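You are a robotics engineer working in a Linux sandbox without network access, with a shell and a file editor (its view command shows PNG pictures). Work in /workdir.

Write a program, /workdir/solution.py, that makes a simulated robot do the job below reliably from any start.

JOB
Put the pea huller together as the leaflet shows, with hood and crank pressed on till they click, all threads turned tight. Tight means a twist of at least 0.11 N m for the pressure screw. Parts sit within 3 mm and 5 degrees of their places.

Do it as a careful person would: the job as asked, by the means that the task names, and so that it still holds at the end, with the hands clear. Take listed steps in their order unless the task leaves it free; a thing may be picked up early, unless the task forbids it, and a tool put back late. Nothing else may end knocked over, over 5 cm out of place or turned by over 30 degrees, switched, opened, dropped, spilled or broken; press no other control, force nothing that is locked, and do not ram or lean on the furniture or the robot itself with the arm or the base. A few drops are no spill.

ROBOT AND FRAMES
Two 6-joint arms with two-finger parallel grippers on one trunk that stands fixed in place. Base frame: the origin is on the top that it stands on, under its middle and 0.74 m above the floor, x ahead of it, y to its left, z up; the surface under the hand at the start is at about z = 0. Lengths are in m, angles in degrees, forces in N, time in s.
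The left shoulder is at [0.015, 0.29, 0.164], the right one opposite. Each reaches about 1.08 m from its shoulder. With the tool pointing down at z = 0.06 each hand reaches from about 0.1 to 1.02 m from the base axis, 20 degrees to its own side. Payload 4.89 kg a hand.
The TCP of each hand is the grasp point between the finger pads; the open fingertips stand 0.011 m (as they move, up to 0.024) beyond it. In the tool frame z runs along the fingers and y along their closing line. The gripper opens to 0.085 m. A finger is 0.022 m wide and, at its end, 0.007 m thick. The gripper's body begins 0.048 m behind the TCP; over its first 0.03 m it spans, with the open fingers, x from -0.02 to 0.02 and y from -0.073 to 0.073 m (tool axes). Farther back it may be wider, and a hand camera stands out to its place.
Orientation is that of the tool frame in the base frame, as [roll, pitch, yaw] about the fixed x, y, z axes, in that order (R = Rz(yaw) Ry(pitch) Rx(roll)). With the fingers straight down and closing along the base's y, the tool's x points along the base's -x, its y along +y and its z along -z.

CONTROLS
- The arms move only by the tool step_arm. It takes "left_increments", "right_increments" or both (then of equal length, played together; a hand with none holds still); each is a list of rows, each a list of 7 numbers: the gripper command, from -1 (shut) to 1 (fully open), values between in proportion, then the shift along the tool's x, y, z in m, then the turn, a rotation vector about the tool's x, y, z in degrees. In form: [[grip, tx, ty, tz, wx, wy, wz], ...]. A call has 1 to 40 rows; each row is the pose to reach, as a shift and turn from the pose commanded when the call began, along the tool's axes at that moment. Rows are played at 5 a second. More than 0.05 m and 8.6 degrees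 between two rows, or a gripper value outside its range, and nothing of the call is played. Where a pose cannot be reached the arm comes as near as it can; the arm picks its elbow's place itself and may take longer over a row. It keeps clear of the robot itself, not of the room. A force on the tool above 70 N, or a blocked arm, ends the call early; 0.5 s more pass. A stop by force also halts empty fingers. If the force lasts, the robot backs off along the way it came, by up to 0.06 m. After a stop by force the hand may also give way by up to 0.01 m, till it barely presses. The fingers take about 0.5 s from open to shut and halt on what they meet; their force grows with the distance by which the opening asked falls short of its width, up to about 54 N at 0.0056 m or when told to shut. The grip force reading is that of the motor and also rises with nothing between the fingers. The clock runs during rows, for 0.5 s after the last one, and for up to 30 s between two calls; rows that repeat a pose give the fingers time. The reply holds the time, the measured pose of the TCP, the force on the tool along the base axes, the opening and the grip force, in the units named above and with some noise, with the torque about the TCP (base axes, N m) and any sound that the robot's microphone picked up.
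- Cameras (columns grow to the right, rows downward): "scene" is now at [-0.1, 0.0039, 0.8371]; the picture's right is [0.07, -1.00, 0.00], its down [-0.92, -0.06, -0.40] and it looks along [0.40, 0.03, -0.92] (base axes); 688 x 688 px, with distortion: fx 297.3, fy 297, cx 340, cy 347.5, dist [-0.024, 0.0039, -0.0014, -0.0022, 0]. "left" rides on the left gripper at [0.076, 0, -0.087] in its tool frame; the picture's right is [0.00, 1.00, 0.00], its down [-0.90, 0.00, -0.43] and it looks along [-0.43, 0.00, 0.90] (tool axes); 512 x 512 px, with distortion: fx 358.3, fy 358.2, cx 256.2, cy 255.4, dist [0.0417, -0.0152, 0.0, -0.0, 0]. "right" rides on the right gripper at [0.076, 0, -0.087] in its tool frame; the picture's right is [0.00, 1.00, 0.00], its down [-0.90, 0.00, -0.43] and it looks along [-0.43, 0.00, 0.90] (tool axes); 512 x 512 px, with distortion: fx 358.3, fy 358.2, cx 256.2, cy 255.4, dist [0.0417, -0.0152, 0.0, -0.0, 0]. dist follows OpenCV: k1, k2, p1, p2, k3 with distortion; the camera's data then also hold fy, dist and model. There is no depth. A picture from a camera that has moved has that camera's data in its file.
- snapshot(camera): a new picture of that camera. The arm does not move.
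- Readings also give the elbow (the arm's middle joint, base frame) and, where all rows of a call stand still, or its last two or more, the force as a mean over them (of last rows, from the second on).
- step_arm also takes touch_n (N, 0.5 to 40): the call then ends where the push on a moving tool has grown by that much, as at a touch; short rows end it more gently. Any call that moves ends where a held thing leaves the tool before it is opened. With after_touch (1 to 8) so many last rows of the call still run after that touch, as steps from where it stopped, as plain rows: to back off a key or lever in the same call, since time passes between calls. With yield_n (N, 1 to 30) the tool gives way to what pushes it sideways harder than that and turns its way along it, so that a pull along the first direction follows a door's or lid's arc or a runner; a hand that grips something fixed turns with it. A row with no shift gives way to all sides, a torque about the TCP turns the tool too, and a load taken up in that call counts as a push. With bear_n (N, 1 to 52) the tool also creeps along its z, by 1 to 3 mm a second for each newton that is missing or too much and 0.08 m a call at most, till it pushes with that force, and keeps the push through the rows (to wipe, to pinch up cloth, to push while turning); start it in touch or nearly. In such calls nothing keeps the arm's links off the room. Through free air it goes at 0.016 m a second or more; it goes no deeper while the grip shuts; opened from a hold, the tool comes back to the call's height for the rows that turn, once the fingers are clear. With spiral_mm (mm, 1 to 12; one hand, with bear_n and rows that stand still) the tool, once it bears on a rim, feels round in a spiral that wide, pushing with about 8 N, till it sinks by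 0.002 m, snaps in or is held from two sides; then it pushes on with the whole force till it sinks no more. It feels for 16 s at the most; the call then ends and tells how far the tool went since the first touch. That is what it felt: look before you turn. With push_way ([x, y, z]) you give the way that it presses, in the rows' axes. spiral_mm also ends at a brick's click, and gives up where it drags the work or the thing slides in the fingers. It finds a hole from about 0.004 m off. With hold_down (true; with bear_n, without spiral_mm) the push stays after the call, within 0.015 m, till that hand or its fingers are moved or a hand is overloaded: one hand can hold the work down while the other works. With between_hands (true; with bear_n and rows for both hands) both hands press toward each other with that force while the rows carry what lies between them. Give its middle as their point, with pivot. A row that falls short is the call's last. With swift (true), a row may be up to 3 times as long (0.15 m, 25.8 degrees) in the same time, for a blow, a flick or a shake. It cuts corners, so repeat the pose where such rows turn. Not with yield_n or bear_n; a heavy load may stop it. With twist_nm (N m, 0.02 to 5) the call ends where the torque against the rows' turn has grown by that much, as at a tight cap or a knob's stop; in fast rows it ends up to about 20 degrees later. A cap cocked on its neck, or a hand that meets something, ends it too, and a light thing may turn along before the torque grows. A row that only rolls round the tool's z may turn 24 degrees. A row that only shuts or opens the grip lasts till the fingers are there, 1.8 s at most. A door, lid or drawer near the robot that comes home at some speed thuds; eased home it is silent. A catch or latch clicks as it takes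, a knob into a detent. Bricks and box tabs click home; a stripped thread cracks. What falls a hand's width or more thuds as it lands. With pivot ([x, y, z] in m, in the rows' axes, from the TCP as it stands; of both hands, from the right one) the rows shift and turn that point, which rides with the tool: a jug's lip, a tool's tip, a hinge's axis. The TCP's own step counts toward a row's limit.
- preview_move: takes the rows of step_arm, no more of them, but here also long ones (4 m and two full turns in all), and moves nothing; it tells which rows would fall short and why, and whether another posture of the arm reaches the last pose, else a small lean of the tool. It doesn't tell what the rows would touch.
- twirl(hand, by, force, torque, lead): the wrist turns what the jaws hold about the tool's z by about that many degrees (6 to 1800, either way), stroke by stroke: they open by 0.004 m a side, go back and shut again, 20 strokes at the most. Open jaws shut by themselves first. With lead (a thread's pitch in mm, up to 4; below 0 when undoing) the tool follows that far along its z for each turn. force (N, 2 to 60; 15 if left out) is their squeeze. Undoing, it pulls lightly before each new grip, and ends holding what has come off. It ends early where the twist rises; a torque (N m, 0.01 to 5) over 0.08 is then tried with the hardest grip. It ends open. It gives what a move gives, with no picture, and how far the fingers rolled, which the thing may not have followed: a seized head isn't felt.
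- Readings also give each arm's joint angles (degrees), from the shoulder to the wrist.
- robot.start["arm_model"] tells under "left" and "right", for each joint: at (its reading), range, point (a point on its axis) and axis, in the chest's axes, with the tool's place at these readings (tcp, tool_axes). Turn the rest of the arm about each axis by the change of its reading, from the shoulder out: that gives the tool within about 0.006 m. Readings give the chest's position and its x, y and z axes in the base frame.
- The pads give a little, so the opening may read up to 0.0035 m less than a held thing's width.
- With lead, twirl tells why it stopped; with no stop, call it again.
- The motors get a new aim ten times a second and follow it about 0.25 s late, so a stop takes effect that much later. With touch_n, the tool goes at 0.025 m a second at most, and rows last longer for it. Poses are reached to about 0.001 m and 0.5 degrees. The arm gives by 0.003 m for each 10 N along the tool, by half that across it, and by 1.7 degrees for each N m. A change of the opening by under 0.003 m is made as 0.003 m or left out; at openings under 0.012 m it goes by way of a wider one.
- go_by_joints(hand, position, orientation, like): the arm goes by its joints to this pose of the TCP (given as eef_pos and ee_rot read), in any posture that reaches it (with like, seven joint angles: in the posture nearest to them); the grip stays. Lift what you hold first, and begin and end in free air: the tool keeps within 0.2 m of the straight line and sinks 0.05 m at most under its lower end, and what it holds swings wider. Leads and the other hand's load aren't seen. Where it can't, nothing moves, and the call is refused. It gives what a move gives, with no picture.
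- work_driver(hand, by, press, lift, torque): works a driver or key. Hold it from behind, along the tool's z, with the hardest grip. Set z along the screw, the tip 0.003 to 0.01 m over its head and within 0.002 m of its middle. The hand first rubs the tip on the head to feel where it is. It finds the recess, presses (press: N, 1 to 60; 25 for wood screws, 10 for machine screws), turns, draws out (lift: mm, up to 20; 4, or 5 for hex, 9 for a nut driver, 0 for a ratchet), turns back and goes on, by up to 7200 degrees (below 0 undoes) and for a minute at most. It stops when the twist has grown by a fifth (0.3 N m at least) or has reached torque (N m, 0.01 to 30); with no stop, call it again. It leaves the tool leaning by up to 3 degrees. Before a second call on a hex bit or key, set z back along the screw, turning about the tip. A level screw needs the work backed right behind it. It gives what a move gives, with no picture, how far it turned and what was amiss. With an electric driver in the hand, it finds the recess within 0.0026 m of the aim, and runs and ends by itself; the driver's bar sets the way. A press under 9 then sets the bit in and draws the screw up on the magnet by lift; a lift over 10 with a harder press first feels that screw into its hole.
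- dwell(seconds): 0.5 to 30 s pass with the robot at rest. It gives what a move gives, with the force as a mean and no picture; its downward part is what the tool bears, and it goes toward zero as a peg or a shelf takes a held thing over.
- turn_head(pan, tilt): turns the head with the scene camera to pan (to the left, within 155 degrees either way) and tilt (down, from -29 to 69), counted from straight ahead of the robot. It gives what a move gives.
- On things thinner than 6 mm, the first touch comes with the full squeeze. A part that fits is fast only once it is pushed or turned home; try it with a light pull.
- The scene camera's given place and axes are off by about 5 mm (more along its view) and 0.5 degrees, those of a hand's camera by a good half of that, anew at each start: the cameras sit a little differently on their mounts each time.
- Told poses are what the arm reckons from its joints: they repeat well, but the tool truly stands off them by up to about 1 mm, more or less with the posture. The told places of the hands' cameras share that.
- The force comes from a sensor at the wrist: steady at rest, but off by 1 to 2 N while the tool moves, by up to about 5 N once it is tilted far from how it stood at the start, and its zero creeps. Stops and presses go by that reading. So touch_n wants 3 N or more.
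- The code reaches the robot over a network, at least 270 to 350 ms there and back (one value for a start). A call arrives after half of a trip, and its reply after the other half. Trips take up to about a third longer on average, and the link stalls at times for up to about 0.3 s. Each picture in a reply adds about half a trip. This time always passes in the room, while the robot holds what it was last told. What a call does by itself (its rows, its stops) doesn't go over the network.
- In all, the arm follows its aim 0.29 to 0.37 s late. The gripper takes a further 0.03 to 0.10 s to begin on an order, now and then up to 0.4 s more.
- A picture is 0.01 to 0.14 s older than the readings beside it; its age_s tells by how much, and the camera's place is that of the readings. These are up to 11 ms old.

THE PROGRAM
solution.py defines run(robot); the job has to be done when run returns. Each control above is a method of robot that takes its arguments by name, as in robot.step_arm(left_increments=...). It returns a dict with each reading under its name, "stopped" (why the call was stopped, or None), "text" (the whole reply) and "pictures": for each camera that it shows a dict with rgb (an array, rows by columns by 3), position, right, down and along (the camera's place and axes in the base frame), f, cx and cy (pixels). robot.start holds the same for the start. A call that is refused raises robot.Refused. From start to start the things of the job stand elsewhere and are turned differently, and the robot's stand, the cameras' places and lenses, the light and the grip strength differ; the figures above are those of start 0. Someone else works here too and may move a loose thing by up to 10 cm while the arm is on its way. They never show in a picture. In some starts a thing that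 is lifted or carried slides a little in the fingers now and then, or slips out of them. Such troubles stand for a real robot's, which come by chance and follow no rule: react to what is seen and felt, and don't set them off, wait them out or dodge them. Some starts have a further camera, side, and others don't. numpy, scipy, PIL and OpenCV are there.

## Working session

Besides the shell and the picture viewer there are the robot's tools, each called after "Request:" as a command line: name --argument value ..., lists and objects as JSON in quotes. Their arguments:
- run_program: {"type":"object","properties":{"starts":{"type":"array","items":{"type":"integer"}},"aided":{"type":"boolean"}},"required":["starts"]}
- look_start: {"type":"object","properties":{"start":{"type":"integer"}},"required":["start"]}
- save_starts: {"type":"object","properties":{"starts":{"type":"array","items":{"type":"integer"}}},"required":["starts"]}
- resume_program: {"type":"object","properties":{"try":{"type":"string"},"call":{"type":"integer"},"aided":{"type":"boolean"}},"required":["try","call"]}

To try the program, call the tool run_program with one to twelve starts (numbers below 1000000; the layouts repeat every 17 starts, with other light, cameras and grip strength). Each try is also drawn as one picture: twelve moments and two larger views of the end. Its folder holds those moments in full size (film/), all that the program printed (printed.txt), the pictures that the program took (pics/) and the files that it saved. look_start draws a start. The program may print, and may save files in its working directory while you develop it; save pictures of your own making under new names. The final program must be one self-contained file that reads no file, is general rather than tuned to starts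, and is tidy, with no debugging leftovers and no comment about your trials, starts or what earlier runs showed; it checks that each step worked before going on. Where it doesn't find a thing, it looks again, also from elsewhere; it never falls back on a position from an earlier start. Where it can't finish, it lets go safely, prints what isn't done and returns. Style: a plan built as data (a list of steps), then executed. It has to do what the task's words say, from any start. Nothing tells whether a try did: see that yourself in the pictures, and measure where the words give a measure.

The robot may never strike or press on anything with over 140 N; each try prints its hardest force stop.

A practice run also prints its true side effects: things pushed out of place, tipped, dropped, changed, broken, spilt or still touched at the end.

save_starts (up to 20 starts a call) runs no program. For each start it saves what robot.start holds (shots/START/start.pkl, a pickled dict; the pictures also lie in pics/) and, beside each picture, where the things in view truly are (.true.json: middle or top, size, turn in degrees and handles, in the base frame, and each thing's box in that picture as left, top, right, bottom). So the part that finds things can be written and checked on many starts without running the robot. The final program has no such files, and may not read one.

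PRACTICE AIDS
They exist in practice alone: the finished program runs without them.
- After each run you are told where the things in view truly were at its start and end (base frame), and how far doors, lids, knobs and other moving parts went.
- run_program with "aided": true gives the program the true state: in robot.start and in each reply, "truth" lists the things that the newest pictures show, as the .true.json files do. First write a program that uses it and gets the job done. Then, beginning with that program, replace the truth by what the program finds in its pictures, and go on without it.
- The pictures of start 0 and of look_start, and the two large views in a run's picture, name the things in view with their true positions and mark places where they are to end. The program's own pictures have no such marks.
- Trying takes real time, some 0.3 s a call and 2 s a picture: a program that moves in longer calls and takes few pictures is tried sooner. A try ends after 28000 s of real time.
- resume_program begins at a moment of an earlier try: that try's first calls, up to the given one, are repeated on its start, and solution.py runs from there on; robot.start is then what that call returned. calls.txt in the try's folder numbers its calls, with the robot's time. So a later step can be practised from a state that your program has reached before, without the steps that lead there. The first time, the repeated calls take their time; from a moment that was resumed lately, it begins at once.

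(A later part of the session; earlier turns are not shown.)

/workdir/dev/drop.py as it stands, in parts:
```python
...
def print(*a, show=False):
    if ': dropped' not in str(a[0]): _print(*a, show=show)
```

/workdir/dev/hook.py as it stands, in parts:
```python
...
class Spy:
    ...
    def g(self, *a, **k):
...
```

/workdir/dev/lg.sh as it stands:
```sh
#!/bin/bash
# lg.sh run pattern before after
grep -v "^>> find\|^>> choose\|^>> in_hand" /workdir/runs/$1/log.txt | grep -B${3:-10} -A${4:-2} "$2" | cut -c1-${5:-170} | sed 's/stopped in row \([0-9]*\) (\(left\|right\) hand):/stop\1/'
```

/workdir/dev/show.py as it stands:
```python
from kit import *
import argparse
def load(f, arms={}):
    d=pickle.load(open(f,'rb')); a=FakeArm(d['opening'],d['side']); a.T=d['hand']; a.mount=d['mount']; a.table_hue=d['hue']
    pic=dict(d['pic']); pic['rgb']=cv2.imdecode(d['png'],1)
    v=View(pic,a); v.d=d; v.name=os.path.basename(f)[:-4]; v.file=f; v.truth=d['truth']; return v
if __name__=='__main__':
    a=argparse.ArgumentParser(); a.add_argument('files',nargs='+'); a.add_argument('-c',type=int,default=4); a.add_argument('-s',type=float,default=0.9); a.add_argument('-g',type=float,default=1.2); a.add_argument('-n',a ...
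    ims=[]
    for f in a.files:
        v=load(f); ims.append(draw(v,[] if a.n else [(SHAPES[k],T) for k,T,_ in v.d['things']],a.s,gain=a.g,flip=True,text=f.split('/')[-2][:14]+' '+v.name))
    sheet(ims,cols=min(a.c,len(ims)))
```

```bash
cd /workdir; grep -n "DROP screw\|The screw\|Stopped" runs/026_start12/log.txt; awk '/DROP screw \[260/{f=1} f' runs/026_start12/log.txt | grep -v "^>>\|preview\|SAG" | cut -c1-210 | sed 's/stopped in row \([0-9]*\) (\(left\|right\) hand):/stop\1/' | awk '/did not turn tight/{print; exit} {print}' | tail -62
```

```text
775:  DROP screw [ 324. -206.  144.]
878:  DROP screw [260. -99. 244.]
954:The screw: it does not lie where it was seen. Looking again.
1055:The screw: it did not turn tight. Looking again.
1174:Stopped: the screw was not found. Not done: screw, crank.
  VIEW v141_seek_screw [-43.  74.  16.] y155 t170 [325.  17.  13.] y30 t90
[669] 1470s l n20  [323.3   8.3 230. ] [-179.7    6.3 -116.3] F[ 0.3 -0.7  0.6] w84.7/0
[670] 1472s l n8  [324.4   5.1 104.1] [180.   15.2 -90.1] F[ 0.2 -0.6  0.7] w84.7/0
  VIEW v142_seek_screw [-43.  74.  16.] y155 t170 [325.  17.  13.] y30 t90
[673] 1478s l n20  [329.3  14.5 230.4] [-179.9    0.   160.8] F[ 0.4 -1.3  0.1] w84.7/0
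[674] 1483s l n20  [333.2  25.4 136.1] [-179.7   15.2   45.3] F[-0.1 -1.2  0.8] w84.7/0
[675] 1484s l n1  [332.8  25.1 105. ] [-179.8   14.9   45.2] F[ 0.1 -1.2  0.9] w84.7/0
  VIEW v143_seek_screw [-43.  74.  16.] y155 t170 [325.  17.  13.] y30 t90
  fit screw [189.7 -43.4 147.   -0.    0.    0.2] moved [0. 0. 0. 0. 0. 0.] mis 0.0 agree 0.00
  BEST screw [ 317.2   28.6   12.1  -89.1   50.5 -148.1] aloft a0.70 e172 c0.90 s0.69 d0.15 | next [ 339.5   -9.9   12.8   90.    -0.  -150.5] a0.59 e128 c0.71 s0.54 d0.00
  CHOICE left w 25.4 cost 4.0 spread 18 tilts [45.4 45. ] to [320.  20.   0.   0.   0.  60.]
[679] 1495s l n20  [358.4 -73.9 230.1] [165.2 -43.3 131.5] F[0.4 0.6 0. ] w84.7/0
[680] 1497s l n4  [358.7 -74.3 108.1] [165.2 -43.6 131.5] F[0.4 0.3 0.2] w84.7/0
  VIEW v144_pick_screw [-43.  74.  16.] y155 t170 [325.  17.  13.] y30 t90
  fit screw [317.6  28.6  12.2  89.4  -5.7  29.9] moved [ 0.4  0.1  0.2 -0.2 -1.3 -4.9] mis 0.4 agree 0.76
  fit screw [318.4  29.1  12.2  89.4  -5.7  27.8] moved [ 0.9 -0.1 -0.  -0.2 -2.1 -0. ] mis 0.9 agree 0.89
[682] 1500s l n3  [345.  -28.8  63.8] [172.1 -44.2 125.4] F[ 0.7 -0.1  0.2] w54.1/0
  VIEW v145_pick_screw [-43.  74.  16.] y155 t170 [325.  17.  13.] y30 t90
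  fit screw [317.3  28.8  12.2  88.8  -6.3  30.1] moved [-0.1 -0.1 -0.3 -0.6  0.2  0.7] mis 0.4 agree 0.72
  fit screw [317.5  29.4  12.2  88.8  -6.3  29. ] moved [ 0.4 -0.  -0.4 -0.1 -1.1 -0. ] mis 0.7 agree 0.81
[684] 1502s l n2  [341.6 -24.8  59.6] [171.3 -43.2 125.9] F[0.6 0.2 0.4] w43.9/0
[685] 1504s l n8 {'touch_n': 8} [331.1  -0.2  32.1] [171.3 -43.3 126.2] F[ 0.4 -0.5  0.5] w43.9/0
[686] 1506s l n3  [331.2  -0.2  32. ] [171.3 -43.3 126.4] F[-0.1 -0.2  0.6] w25.8/59
  VIEW v146_sag_screw [-43.  74.  16.] y155 t170 [324.  16.  13.] y30 t90
  fit screw [316.7  28.9  11.6  88.7  -6.2  30.5] moved [-0.  -0.4 -0.4  0.   0.  -0. ] mis 0.4 agree 0.64
[688] 1509s l n4 {'touch_n': 15} [331.3  -0.5  57.7] [171.3 -43.3 126.4] F[ 0.4  0.3 -0.4] w25.8/60
[689] 1514s l n20  [303.   29.9 200.7] [-179.9   45.1  149.7] F[ 0.1 -0.8  0.7] w25.8/60
[690] 1515s l n4  [303.4  30.7  57.1] [-179.9   45.   149.7] F[ 0.  -0.7  0.5] w25.8/60
  VIEW v147_sag_screw [-43.  74.  16.] y155 t170 [320.  21.  39.] y118 t1
  fit screw [320.4  20.7  24.2   0.1   0.1  59.6] moved [-0.  -0.5 -0.5  0.   0.  -0. ] mis 0.5 agree 0.61
[692] 1517s l n2  [303.3  29.6  57.3] [-179.9   45.   150.2] F[-0.1 -0.5  0.1] w25.8/60
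[693] 1520s l n10 {'touch_n': 5} [303.3  29.7  32.5] [-179.9   45.3  150.2] F[ 0.  -0.9  0.3] w25.8/60 stop10 TOUCH
[694] 1522s l n2 {'touch_n': 5} [303.4  29.7  32.6] [179.5  45.  149.8] F[ 0.  -1.   1.3] w25.8/60 stop2 TOUCH
[695] 1524s l n3  [303.4  29.7  32.5] [179.5  45.  149.8] F[ 0.  -0.5  0.7] w36.0/0
[696] 1526s l n4  [276.3  45.5  64.4] [179.5  45.  149.8] F[ 0.4 -0.8  0.2] w36.0/0
  CHOICE left w 25.4 cost 0.0 spread 18 tilts [0. 0.] to [189.7 -43.4 147.   -0.    0.   40.2]
[699] 1530s l n16  [320.7  19.7 149.3] [-179.9    0.   129.6] F[-0.1 -0.9  0.7] w84.7/0
  VIEW v148_pick_screw [-43.  74.  16.] y155 t170 [320.  21.  14.] y118 t0
  fit screw [319.5  20.   -0.    0.   -0.   36.9] moved [-0.4  0.4 -0.   0.  -0.  -3.1] mis 0.6 agree 0.89
  BEST screw [319.5  20.   -0.    0.   -0.   36.9] a0.89 e47 c0.99 s0.30 d-0.20 | next [ 337.     4.8    3.3   62.     0.  -128.7] a0.64 e35 c0.96 s0.27 d0.00
[701] 1533s l n3  [319.2  20.1  83.9] [-179.9   -0.2  127. ] F[ 0.  -1.2  0.6] w54.1/0
  VIEW v149_pick_screw [-43.  74.  16.] y155 t170 [320.  21.  14.] y118 t0
  fit screw [319.3  20.4  -0.    0.   -0.   33.2] moved [ 0.1  0.4 -0.   0.  -0.  -3.7] mis 0.5 agree 0.86
[703] 1535s l n2  [319.1  20.2  77.5] [-179.9   -0.1  123.3] F[-0.3 -0.6  0.2] w43.9/0
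[704] 1538s l n8 {'touch_n': 8} [319.4  19.9  38.8] [-179.9   -0.2  123.3] F[-0.2 -1.1  0.7] w43.9/0
[705] 1540s l n3  [319.4  19.8  39. ] [-179.9   -0.1  122.9] F[-0.2 -0.9  1.1] w25.8/60
  VIEW v150_sag_screw [-43.  74.  16.] y155 t170 [319.  20.  14.] y118 t0
  fit screw [319.   20.2  -0.4  -0.    0.2  32.9] moved [-0.   0.  -0.4  0.   0.   0. ] mis 0.4 agree 0.86
[707] 1542s l n4 {'touch_n': 15} [319.3  20.4  64.3] [-179.9   -0.1  122.9] F[-0.1 -1.2  0.3] w25.8/60
[708] 1545s l n10  [188.9 -43.4 206.4] [179.7   0.1 130.1] F[ 0.  -1.2  0.8] w25.8/60
  VIEW v151_sag_screw [-43.  74.  16.] y155 t170 [189. -43. 181.] y125 t0
  fit screw [188.8 -43.  166.9  -0.3  -0.2  40.1] moved [-0.   0.  -0.5  0.   0.   0. ] mis 0.5 agree 0.76
[710] 1547s l n2  [190.4 -43.5 206.1] [179.7   0.1 130.1] F[-0.1 -1.3  1. ] w25.8/60
[711] 1549s l n8 {'touch_n': 4} [190.4 -44.  183.2] [-179.7    0.   130.5] F[ 0.  -1.2  0.5] w25.8/60
[712] 1570s l n0 {'by': 1440, 'force': 15, 'torque': 0.2, 'lead': 2.0} [189.8 -43.  178.8] [-179.9    0.3  150.4] F[ 0.1 -1.1  0.9] w0.0/49 fingers rolled: 160.0 strokes: 2 stopped: the grip shut on nothing
[713] 1572s l n0 {'by': 1440, 'force': 15, 'torque': 0.2, 'lead': 2.0} [189.8 -43.  178.8] [-179.9    0.3  150.4] F[ 0.1 -1.1  0.6] w0.0/49 fingers rolled: 0.0 strokes: 0 stopped: the jaws are shut, and hold no
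[714] 1575s l n0 {'by': 1440, 'force': 15, 'torque': 0.2, 'lead': 2.0} [189.8 -43.  178.8] [-179.9    0.3  150.4] F[ 0.1 -1.1  0.7] w0.0/48 fingers rolled: 0.0 strokes: 0 stopped: the jaws are shut, and hold no
[715] 1577s l n0 {'by': 1440, 'force': 15, 'torque': 0.2, 'lead': 2.0} [189.8 -43.  178.8] [-179.9    0.3  150.4] F[ 0.2 -1.2  0.9] w0.0/48 fingers rolled: 0.0 strokes: 0 stopped: the jaws are shut, and hold no
[716] 1580s l n0 {'by': 1440, 'force': 15, 'torque': 0.2, 'lead': 2.0} [189.8 -43.  178.8] [-179.9    0.3  150.4] F[ 0.1 -1.1  0.7] w0.0/48 fingers rolled: 0.0 strokes: 0 stopped: the jaws are shut, and hold no
[717] 1582s l n3  [189.8 -43.  178.8] [-179.9    0.2  150.4] F[ 0.2 -1.3  0.7] w43.9/0
[718] 1583s l n4  [189.8 -43.  223.9] [-179.9    0.2  150.4] F[-0.1 -1.   0.4] w43.9/0
The screw: it did not turn tight. Looking again.
```

```bash
cd /workdir && sed -n '872,912p' runs/026_start12/log.txt | grep -v "^>>\|preview\|SAG" | cut -c1-200; cd dev; ls ../runs/026_start12/ | grep "v12[0-9]\|v13[0-9]" | tr '\n' ' '; python3 show.py ../runs/026_start12/v12[4-9]* ../runs/026_start12/v13[01]* -n -c 4 -s 0.8
```

```text
  VIEW v128_sag_screw [ 190. -157.  161.] y-60 t0 [ 271. -111.   14.] y-92 t0
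  fit screw [ 271.2 -111.1   -0.1   -0.     0.2  132.8] moved [ 0.   0.  -0.1 -0.  -0.  -0. ] mis 0.1 agree 0.85
[603] 1330s l n4 {'touch_n': 15} [ 274.  -108.    63.6] [180.   14.9  42.7] F[ 0.  -0.4  0.6] w25.2/60
[604] 1332s l n7  [260.2 -98.9 243.6] [180.    9.9  56. ] F[ 0.5 -0.8  0.7] w25.2/60
  DROP screw [260. -99. 244.]
[605] 1334s l n3  [246.2 -88.4 243.7] [180.    6.   69.4] F[ 0.5 -0.9  0.2] w33.7/0 heard: thud
[606] 1336s l n3  [246.1 -88.4 243.6] [180.    6.   69.4] F[ 0.4 -1.1  0.6] w44.9/0
[607] 1337s l n4  [247.5 -85.4 273.5] [180.    6.   69.3] F[ 0.2 -1.2  0.6] w44.9/0
[608] 1338s l n1  [247.6 -85.5 273.3] [-180.     6.    69.4] F[ 0.4 -0.8  0.5] w44.9/0
[610] 1342s l n6  [315.4 -18.9 237. ] [179.8  15.4  44.8] F[ 0.2 -1.   0.7] w84.7/0
  VIEW v129_seek_screw [ 190. -157.  161.] y-60 t0 [ 199. -130.   22.] y29 t180
[613] 1348s l n20  [270.2 -68.2 251.6] [-179.9   -0.5  171.7] F[ 0.2 -0.7  0.6] w84.7/0
[614] 1350s l n9  [248.2 -87.  257.9] [ 179.9  -10.2 -135. ] F[ 0.2 -1.   0.5] w84.7/0
  VIEW v130_seek_screw [ 190. -157.  161.] y-60 t0 [ 199. -130.   22.] y29 t180
  fit screw [202.7 -40.1 147.4   0.6 -33.3   0.4] moved [ 13.    3.2   0.4   0.6 -33.3   0.3] mis 12.7 agree 0.29
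  BEST screw [ 211.9 -119.7   58.7 -172.9    5.8  -71.3] aloft a0.78 e46 c0.58 s0.18 d0.15 | next [ 202.3 -129.1   40.5 -178.2    1.7  -32.5] aloft a0.75 e38 c0.63 s0.18 d0.15
[617] 1359s l n20  [264.1 -69.2 241.7] [179.9   1.4  97.3] F[-0.2 -1.   0.8] w84.7/0
[618] 1362s l n9  [269.9 -60.8 235.6] [-180.    14.9   45.2] F[-0.1 -0.9  0.5] w84.7/0
  VIEW v131_seek_screw [ 190. -157.  161.] y-60 t0 [ 199. -130.   22.] y29 t180
[621] 1367s l n16  [ 270.1 -174.6  235.9] [-180.    15.2  -45.2] F[-0.2 -0.1  0.2] w84.7/0
  VIEW v132_seek_screw [ 190. -157.  161.] y-60 t0 [ 199. -130.   22.] y29 t180
[624] 1371s l n9  [ 294.2 -117.3  236.1] [-179.9   15.2    0.2] F[-0.1 -0.8  0.8] w84.7/0
  VIEW v133_seek_screw [ 190. -157.  161.] y-60 t0 [ 199. -130.   22.] y29 t180
  fit screw [189.8 -40.6 142.7   1.2 -10.7  -0.2] moved [  0.1   2.8  -4.3   1.1 -10.7  -0.3] mis 7.0 agree 0.35
  BEST screw [ 199.7 -130.8   36.5  179.3   -0.6   -2.1] aloft a0.83 e111 c0.64 s0.51 d0.15 | next [ 181.1 -136.6    3.3   62.    -0.   107.9] a0.70 e69 c0.56 s0.43 d0.00
  CHOICE left w 7.4 cost 3 spread 9 tilts [59.8 30. ] to [313.   32.1  12.8  90.    0.   30. ]
[628] 1390s l n20  [297.2 -93.5 232. ] [179.8  -1.7 126.4] F[ 0.4 -0.7  0.5] w84.7/0
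[629] 1395s l n19  [297.9 -77.5  98.4] [-178.5  -59.9 -153.4] F[-0.1  0.3  0.4] w84.7/0
v120_pick_screw.pkl v121_pick_screw.pkl v122_sag_screw.pkl v123_sag_screw.pkl v124_in_place_screw.pkl v125_in_place_screw.pkl v126_pick_screw.pkl v127_pick_screw.pkl v128_sag_screw.pkl v129_seek_screw.pkl v130_seek_screw.pkl v131_seek_screw.pkl v132_seek_screw.pkl v133_seek_screw.pkl v134_pick_screw.pkl v135_pick_screw.pkl v136_sag_screw.pkl v137_sag_screw.pkl v138_pick_screw.pkl v139_seek_screw.pkl 
```

View /workdir/tmp/a.jpg

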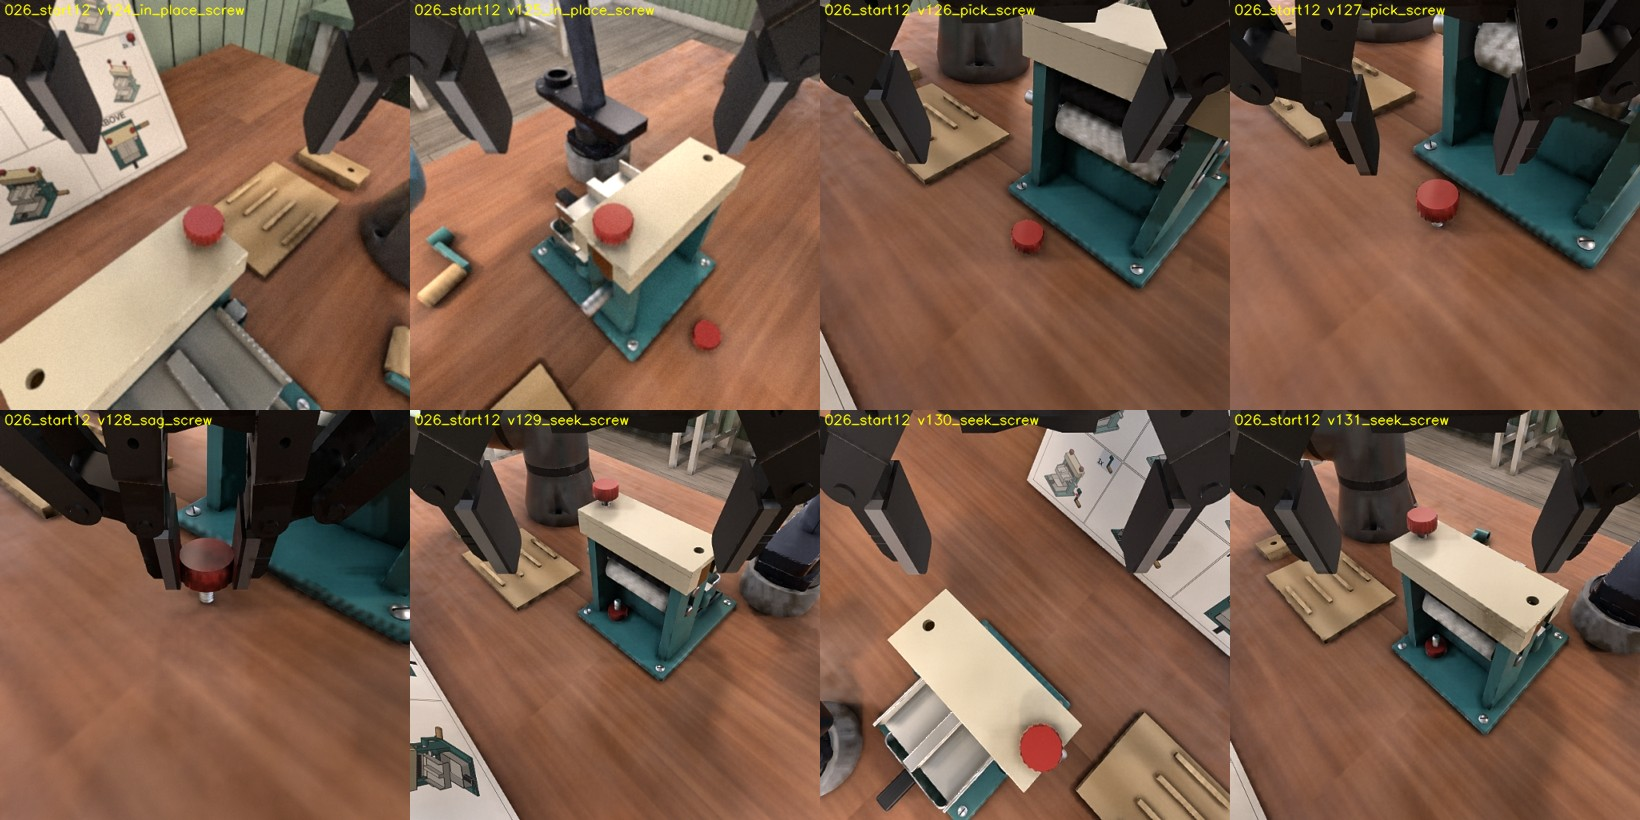

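```bash
cd /workdir && sed -n '913,955p' runs/026_start12/log.txt | grep -v "^>>\|preview\|SAG\|  fit" | cut -c1-170; echo; awk '/DROP screw \[ 180/{f=1} f' runs/026_start16/log.txt | grep "BEST\|CHOICE\|The screw\|TOUCH" | cut -c1-150 | head -14; cd dev;  python3 show.py $(ls ../runs/026_start16/v* | tail -8) -c 4 -s 0.8
```

```text
  VIEW v134_pick_screw [ 190. -157.  161.] y-60 t0 [ 199. -130.   22.] y29 t180
[631] 1398s l n3  [ 250.2 -109.4   68.3] [-179.8  -57.9 -156.3] F[0.3 0.4 0.3] w26.5/0
  VIEW v135_pick_screw [ 190. -157.  161.] y-60 t0 [ 199. -130.   22.] y29 t180
[633] 1400s l n2  [ 244.2 -113.1   65.1] [-179.2  -57.  -160. ] F[ 0.2 -0.1  0.2] w16.3/0
[634] 1403s l n8 {'touch_n': 8} [ 214.7 -124.9   44.4] [-179.2  -57.  -160. ] F[0.1 0.5 0.1] w16.3/0
[635] 1404s l n3  [ 214.7 -125.    44.4] [-179.2  -57.  -160. ] F[0.2 0.4 0.5] w7.5/59
  VIEW v136_sag_screw [ 190. -157.  161.] y-60 t0 [ 200. -131.   22.] y29 t180
[637] 1407s l n4 {'touch_n': 15} [ 216.7 -124.7   66.7] [-179.1  -56.8 -160.2] F[ 3.1  0.5 -5.1] w7.5/60 stopped in row 4 (left hand): TOUCH
[638] 1408s l n1 {'touch_n': 15} [ 216.3 -124.7   66.8] [-179.2  -56.8 -159.8] F[ 11.6   2.2 -13.8] w7.5/60
[639] 1409s l n1 {'touch_n': 15} [ 216.2 -124.3   67.1] [-178.5  -57.1 -160.5] F[ 16.5   2.2 -19.9] w7.5/59
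[640] 1411s l n1 {'touch_n': 15} [ 215.7 -123.8   66.7] [-178.6  -57.3 -160.5] F[ 3.3  1.  -5.6] w7.5/60 heard: pop stopped in row 1 (left hand): TOUCH
[641] 1412s l n1 {'touch_n': 15} [ 215.2 -125.    68.6] [-179.3  -57.2 -159.9] F[ 7.3  0.2 -8.5] w7.5/60
[642] 1417s l n20  [300.1  13.7 241.9] [-179.7   12.5  131.4] F[ 0.1 -0.9  0.9] w7.1/60 heard: thud, thud
[643] 1420s l n8  [309.5  38.   55.5] [179.8  30.4 119.9] F[ 0.1 -1.   0.4] w7.1/60
  VIEW v137_sag_screw [-43.  74.  16.] y155 t170 [321.  19.  41.] y76 t76
[645] 1422s l n2  [311.   38.1  55.7] [179.8  30.4 119.9] F[ 0.3 -1.   0.5] w7.1/60
[646] 1423s l n2  [309.8  38.   55.6] [179.8  30.3 119.9] F[ 0.  -0.7  0.1] w7.1/60
[647] 1426s l n10 {'touch_n': 5} [309.8  37.8  27.4] [179.8  30.4 119.9] F[ 0.4 -0.7  0.3] w7.1/60
[648] 1428s l n3  [309.7  37.8  27.3] [179.8  30.4 119.9] F[ 0.2 -0.7  0.8] w18.0/0
[649] 1429s l n4  [298.4  58.   65.8] [-179.9   30.   120.1] F[ 0.  -1.2  0.2] w18.0/0
  CHOICE left w 25.4 cost 4.0 spread 18 tilts [45. 45.] to [ 320.   20.    0.    0.    0. -120.]
[652] 1436s l n20  [368.5 -63.7 109. ] [-179.9  -45.3  119.7] F[0.6 0.5 0.1] w84.7/0
  VIEW v138_pick_screw [-43.  74.  16.] y155 t170 [325.  17.  13.] y30 t90
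The screw: it does not lie where it was seen. Looking again.

  BEST screw [ 165.1 -424.1   13.1  120.3   86.   -86.1] aloft a0.75 e64 c0.69 s0.07 d0.15 | next [ 156.3 -429.7    3.3   62.    -0.  -149.7] a0.70 e5
  BEST screw [ 165.6 -424.1   11.5   76.7   76.4 -129.4] aloft a0.76 e114 c0.69 s0.23 d0.15 | next [ 125.9 -403.9   12.8   90.     0.    62.9] a0.73 e
The screw: no grip reaches it. Looking again.
  BEST screw [ 126.7 -402.7   12.8   90.     0.    59.6] a0.71 e55 c0.71 s0.08 d0.00 | next [ 164.7 -424.9   10.2  -45.5   86.1  106.5] aloft a0.87 e7
  BEST screw [ 165.8 -423.9   11.2  -85.    59.8   69.1] aloft a0.81 e130 c0.67 s0.22 d0.15 | next [ 126.  -404.1   12.8   90.     0.    63.3] a0.78 e
The screw: no grip reaches it. Looking again.
  BEST screw [ 165.1 -423.9   10.4   22.9   86.4  176.9] aloft a0.91 e71 c0.39 s0.06 d0.15 | next [ 126.  -403.9   12.8   90.     0.    63. ] a0.76 e5
  BEST screw [ 166.2 -423.6   12.8   90.     0.  -115.3] a0.76 e108 c0.59 s0.19 d0.00 | next [ 126.  -404.1   12.8   90.     0.    63.4] a0.78 e93 c0.
  CHOICE right w 7.4 cost 3 spread 18 tilts [45. 45.] to [420.   14.   12.8  90.    0.    0. ]
The screw: the fingers met something on their way down. Looking again.
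  BEST screw [ 165.3 -423.5   12.8   90.    -0.  -116.2] a0.81 e56 c0.37 s0.05 d0.00 | next [ 125.2 -404.4   12.8   90.     0.    65.3] a0.83 e50 c0.5
  BEST screw [ 165.4 -423.9   10.9   88.2   28.7 -115.7] aloft a0.77 e112 c0.61 s0.20 d0.15 | next [ 125.8 -404.4   12.8   90.     0.    64.2] a0.74 e
The screw: no grip reaches it. Looking again.
  BEST screw [ 125.1 -405.    12.8   90.     0.    66.1] a0.74 e51 c0.85 s0.08 d0.00 | next [ 165.4 -423.9   12.3  100.2   85.9 -104.6] aloft a0.73 e5
```

View /workdir/tmp/a.jpg

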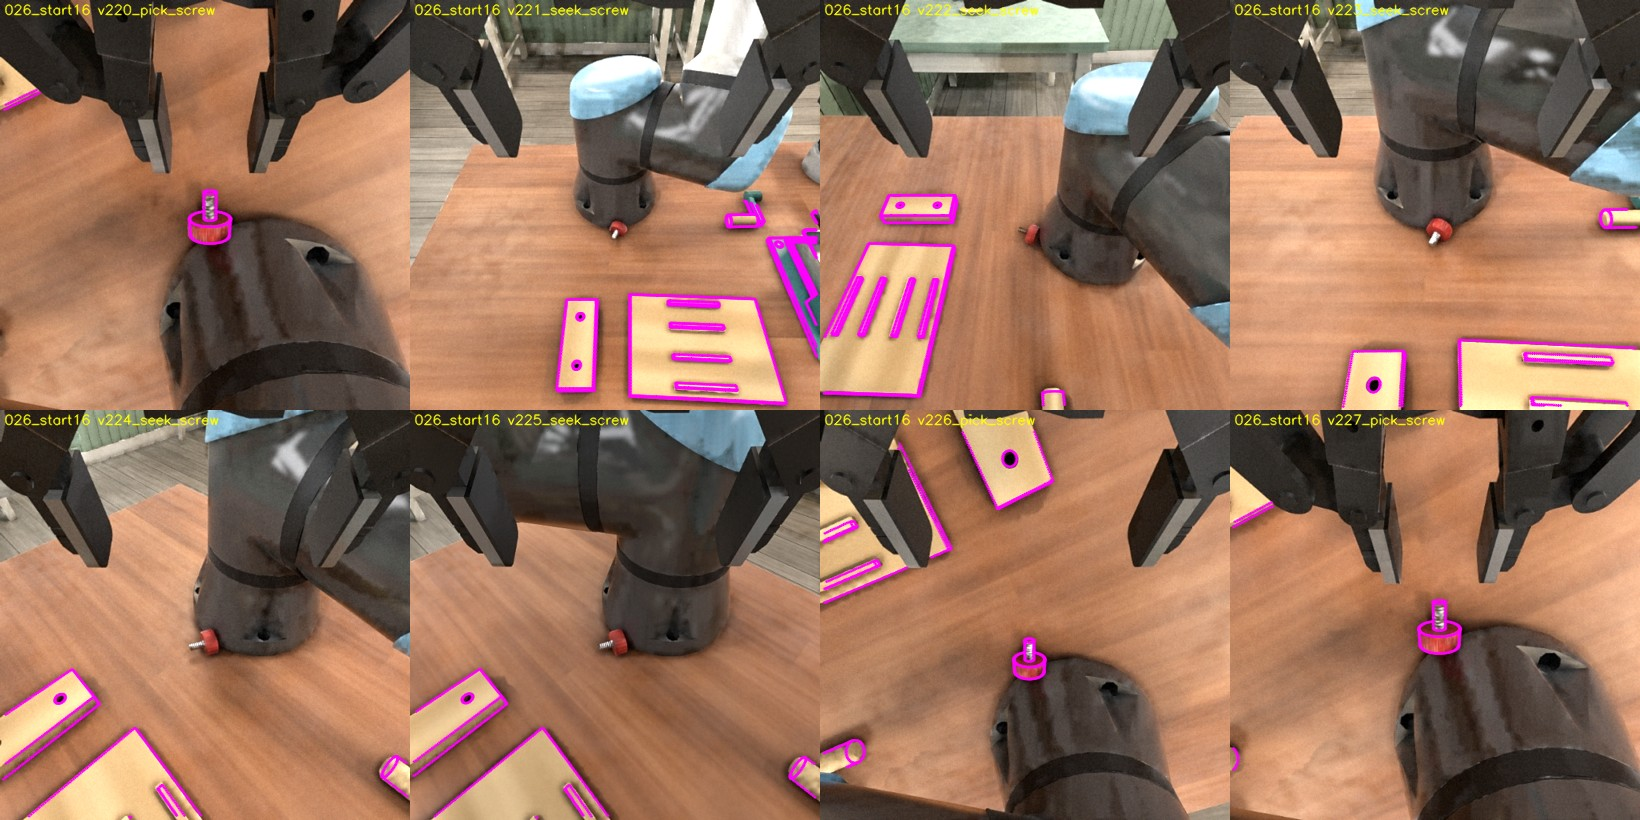

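```bash
cd /workdir && dev/lg.sh 026_start16 "met something" 4 0 170 | head -12; echo; dev/lg.sh 026_start16 "has turned" 42 0 150 | grep "SAG\|fit\|CHOICE\|VIEW" ; echo; dev/lg.sh 026_start14 "another way" 2 0 200; dev/lg.sh 026_start8 "another way" 3 0 200;  dev/lg.sh 026_start12 "another way" 3 0 200
```

```text
[845] 1923s r n6 {'touch_n': 8} [ 191.9 -435.3   44.5] [179.9 -44.9 155.7] F[-0.6 -0.2 -0.6] w25.2/0 right hand out of reach, approached as far as the arm can: row 1 (row
[846] 1924s r n6 {'touch_n': 8} [ 191.9 -435.3   44.5] [179.9 -44.9 155.7] F[-0.6 -0.2 -0.5] w25.2/0 right hand out of reach, approached as far as the arm can: row 1 (row
[847] 1926s r n6 {'touch_n': 8} [ 192.  -435.3   44.5] [179.9 -44.9 155.7] F[-0.4 -0.4 -0.9] w25.2/0 right hand out of reach, approached as far as the arm can: row 1 (row
[848] 1927s r n6 {'touch_n': 8} [ 191.9 -435.3   44.5] [179.9 -44.9 155.7] F[-0.6  0.1 -0.5] w25.2/0 right hand out of reach, approached as far as the arm can: row 1 (row
The screw: the fingers met something on their way down. Looking again.
--
[1047] 2464s r n5 {'touch_n': 8} [ 192.1 -434.2   44. ] [179.7 -45.  156.3] F[-0.4  0.7 -0.1] w25.7/0 right hand out of reach, approached as far as the arm can: row 1 (ro
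[1048] 2465s r n5 {'touch_n': 8} [ 192.1 -434.2   44. ] [179.7 -45.  156.3] F[-0.2  0.4 -0.3] w25.7/0 right hand out of reach, approached as far as the arm can: row 1 (ro
[1049] 2467s r n5 {'touch_n': 8} [ 192.1 -434.2   44. ] [179.7 -45.  156.3] F[-0.5  0.7 -0.2] w25.7/0 right hand out of reach, approached as far as the arm can: row 1 (ro
[1050] 2468s r n5 {'touch_n': 8} [ 192.1 -434.2   44. ] [179.7 -45.  156.3] F[-0.6  0.6  0. ] w25.7/0 right hand out of reach, approached as far as the arm can: row 1 (ro
The screw: the fingers met something on their way down. Looking again.
--

  VIEW v069_seek_block [ 354. -171.   11.] y-25 t90 [ 474. -314.   15.] y123 t0
  fit block [ 287.5 -155.6  115.5   -1.3    3.8   -7.4] moved [-2.4  1.4 -0.5 -1.1  3.8 -7.3] mis 3.4 agree 0.43
  CHOICE left w 20.8 cost 4.0 spread 9 tilts [45. 45.] to [420.   0.   0.   0.   0. 120.]
  VIEW v070_pick_block [ 354. -171.   11.] y-25 t90 [ 474. -314.   15.] y123 t0
  fit block [ 348.  -184.5   11.   -64.8   90.     0. ] moved [ 0.   0.   0.3  0.  -0.  -0. ] mis 0.3 agree 0.98
  VIEW v071_pick_block [ 354. -171.   11.] y-25 t90 [ 474. -314.   15.] y123 t0
  fit block [ 347.8 -185.2   11.   -65.4   90.     0. ] moved [ 0.  -0.1 -0.7 -0.6 -0.  -0. ] mis 0.8 agree 0.98
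  VIEW v072_sag_block [ 353. -171.   11.] y-25 t90 [ 474. -314.   15.] y123 t0
  fit block [ 347.6 -185.1   10.9  -58.5   89.9    7. ] moved [ 0. -0. -0. -0.  0. -0.] mis 0.0 agree 0.94
  SAG block 0.06 84
  VIEW v073_sag_block [413.  11.  40.] y30 t1 [ 474. -314.   15.] y123 t0
  fit block [419.1   1.4  23.    0.2  -0.1 120. ] moved [ 1.9  0.  -1.9  0.  -0.   0. ] mis 1.9 agree 0.44
  SAG block 2.74 34
  VIEW v074_sag_block [ 354. -172.   37.] y-25 t90 [ 474. -314.   15.] y123 t0
  fit block [ 348.7 -184.7   51.   -45.4   89.6   19.9] moved [-0.4 -0.   0.4 -0.   0.  -0. ] mis 0.4 agree 0.43
  SAG block -0.53 30

  fit chute [ 350.2 -402.3   56.   120.   -90.     0. ] moved [-0.  -0.4 -1.2  0.  -0.  -0. ] mis 1.3 agree 0.69
  BEST chute [ 348.6 -399.8   56.   120.4  -90.     0. ] a0.68 e184 c0.44 s0.03 d0.00 | next [ 350.2 -402.3   56.   120.   -90.     0. ] a0.69 e217 c0.27 s0.01 d-0.20
The chute: it may lie another way round. Looking again.
  VIEW v080_pick_block [290. -57. 131.] y-90 t3 [ 438. -324.   15.] y160 t0
  fit block [ 433.9 -318.1    0.     0.    -0.  -103.3] moved [-1.9  3.7  0.  -0.  -0.   2.4] mis 4.1 agree 0.45
  BEST block [ 437.2 -323.4   -0.     0.     0.  -108.8] a0.93 e46 c0.98 s0.17 d0.00 | next [ 437.3 -323.3   29.5 -180.     0.  -108.9] a0.83 e50 c0.95 s0.16 d0.00
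The block: it may lie another way round. Looking again.
  VIEW v036_pick_whiteroller [ 198. -333.   23.] y73 t90
  fit white roller [ 197.8 -321.2   23.1    0.    -0.   179. ] moved [ 0.4 -0.6  0.   0.  -0.  -0.2] mis 0.7 agree 0.75
  BEST white roller [ 197.8 -321.4   23.1    0.     0.    -1. ] a0.80 e137 c0.89 s0.30 d0.00 | next [ 197.8 -321.2   23.1    0.    -0.   179. ] a0.75 e131 c0.72 s0.24 d-0.20
The white roller: it may lie another way round. Looking again.
```

```bash
cd /workdir && python3 - <<'E'
import re,glob,collections
M=collections.defaultdict(list); S=collections.defaultdict(list)
pat=r'\[(.*?)\] (aloft )?a([\d.]+) e(\d+) c(-?[\d.]+) s(-?[\d.]+) d(-?[\d.]+)'
for f in sorted(glob.glob('runs/02[56]*/log.txt')):
    picked=False
    for l in open(f):
        if l.startswith('>> pick'): picked=True
        if not l.startswith('  BEST'): continue
        kind=l[7:l.index('[')].strip(); m=re.findall(pat,l)
        if len(m)<2: continue
        v=[[float(x) for x in g[2:]] for g in m]; E=max(x[1] for x in v) or 1; Sh=max(x[3] for x in v) or 1
        sc=[x[0]+x[1]/E+x[3]/Sh for x in v]
        if not picked: S[kind].append(round(sc[0]-sc[1],2))
        elif v[0][4]==-0.2: M[kind].append(round(sc[0]-sc[1],2))
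        elif v[1][4]==-0.2: M[kind].append(round(sc[1]-sc[0],2))
for k in M: print('pick',k,sorted(M[k])[:16])
for k in S: print('survey',k,sorted(S[k])[:12])
E
grep "BEST white" runs/025_start35/log.txt runs/026_start12/log.txt | cut -c1-220
```

```text
pick pan [0.02, 0.12, 0.15, 0.15, 0.18, 0.19, 0.24, 0.24, 0.27, 0.29, 0.3, 0.31, 0.33, 0.36, 0.4, 0.4]
pick white roller [-0.31, -0.29, 0.17, 0.2, 0.26, 0.28, 0.29, 0.3, 0.3, 0.3, 0.33, 0.35, 0.35, 0.35, 0.37, 0.37]
pick black roller [0.17, 0.17, 0.18, 0.18, 0.2, 0.25, 0.26, 0.3, 0.3, 0.33, 0.33, 0.35, 0.35, 0.37, 0.38, 0.38]
pick block [-0.14, -0.11, -0.1, -0.1, -0.09, -0.08, -0.07, -0.07, -0.04, -0.04, -0.03, -0.03, -0.03, -0.02, -0.02, -0.01]
pick chute [-0.68, -0.5, 0.39, 0.43, 0.47, 0.48, 0.48, 0.48, 0.5, 0.5, 0.51, 0.51, 0.53, 0.53, 0.55, 0.55]
pick hood [0.63, 0.65, 0.67, 0.69, 0.69, 0.73, 0.74, 0.75, 0.76, 0.76, 0.76, 0.78, 0.79, 0.79, 0.82, 0.82]
pick screw [-0.22, 0.38, 0.4, 0.43, 0.49, 0.51, 0.53, 0.55, 0.55, 0.56, 0.58, 0.6, 0.6, 0.61, 0.62, 0.64]
pick crank [0.97, 1.12, 1.23, 1.24, 1.48, 1.48, 1.5, 1.67, 1.68, 1.72, 1.74, 1.76, 1.76, 1.76, 1.77, 1.82]
survey frame [0.03, 0.08, 0.25, 0.27, 0.3, 0.49, 0.53, 0.56, 0.56, 0.58, 0.58, 0.83]
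survey leaflet [0.05, 0.15, 0.15, 0.19, 0.31, 0.32, 0.36, 0.37, 0.38, 0.4, 0.43, 0.44]
survey hood [0.6, 0.63, 0.64, 0.74, 0.76, 0.77, 0.78, 0.79, 0.8, 0.81, 0.83, 0.85]
survey pan [0.23, 0.24, 0.29, 0.29, 0.3, 0.3, 0.34, 0.36, 0.36, 0.38, 0.41, 0.41]
survey black roller [0.44, 0.55, 0.63, 0.74, 0.76, 0.78, 0.8, 0.81, 0.81, 0.84, 0.84, 0.84]
survey white roller [0.05, 0.07, 0.11, 0.12, 0.13, 0.15, 0.16, 0.17, 0.17, 0.18, 0.2, 0.21]
survey roller rest [0.4, 0.43, 0.5, 0.55, 0.56, 0.59, 0.64, 0.88, 0.96, 0.98, 0.98, 1.03]
survey chute [0.32, 0.39, 0.44, 0.44, 0.45, 0.46, 0.48, 0.5, 0.5, 0.52, 0.54, 0.55]
survey crank [0.71, 1.01, 1.1, 1.17, 1.25, 1.28, 1.31, 1.32, 1.33, 1.34, 1.36, 1.36]
survey screw holder [0.68, 0.78, 0.79, 0.83, 1.0, 1.09, 1.25, 1.3, 1.31, 1.34, 1.35, 1.36]
survey block [0.01, 0.02, 0.03, 0.12, 0.13, 0.18, 0.21, 0.21, 0.22, 0.22, 0.24, 0.32]
survey screw [0.14, 0.16, 0.17, 0.18, 0.39, 0.51, 0.58, 0.65, 1.25]
runs/025_start35/log.txt:  BEST white roller [ 285.7 -308.3   23.1   -0.     0.   179.7] a0.62 e202 c0.73 s2.72 d0.00 | next [ 288.5 -309.3   23.1   -0.     0.    -0. ] a0.58 e180 c0.84 s3.01 d0.00
runs/025_start35/log.txt:  BEST white roller [ 287.5 -308.7   23.1    0.    -0.    -0.3] a0.77 e127 c0.86 s0.28 d0.00 | next [ 287.5 -308.6   23.1    0.     0.   179.7] a0.72 e117 c0.70 s0.23 d-0.20
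runs/025_start35/log.txt:  BEST white roller [ 286.6 -308.    23.1   -0.    -0.    -0.3] a0.82 e196 c0.83 s0.50 d0.00 | next [ 286.6 -308.1   23.1   -0.     0.   179.7] a0.75 e183 c0.70 s0.43 d0.00
runs/025_start35/log.txt:  BEST white roller [ 287.  -308.6   23.1   -0.     0.    -0.1] a0.78 e374 c0.85 s0.82 d0.00 | next [ 287.  -308.7   23.1   -0.    -0.   179.7] a0.77 e346 c0.71 s0.69 d0.00
runs/026_start12/log.txt:  BEST white roller [ 198.3 -321.8   23.1    0.    -0.   179.3] a0.75 e249 c0.81 s3.13 d0.00 | next [ 197.6 -322.    23.1   -0.    -0.    -1. ] a0.70 e228 c0.89 s3.34 d0.00
runs/026_start12/log.txt:  BEST white roller [ 197.8 -321.4   23.1    0.     0.    -1. ] a0.80 e137 c0.89 s0.30 d0.00 | next [ 197.8 -321.2   23.1    0.    -0.   179. ] a0.75 e131 c0.72 s0.24 d-0.20
runs/026_start12/log.txt:  BEST white roller [ 198.2 -321.6   23.1   -0.    -0.    -0.9] a0.86 e182 c0.83 s0.51 d0.00 | next [ 198.2 -321.7   23.1    0.     0.   179.2] a0.78 e166 c0.70 s0.43 d0.00
runs/026_start12/log.txt:  BEST white roller [ 197.8 -321.9   23.1   -0.     0.    -1. ] a0.85 e393 c0.87 s0.87 d0.00 | next [ 197.8 -322.    23.1    0.    -0.   179. ] a0.77 e359 c0.72 s0.71 d0.00
```

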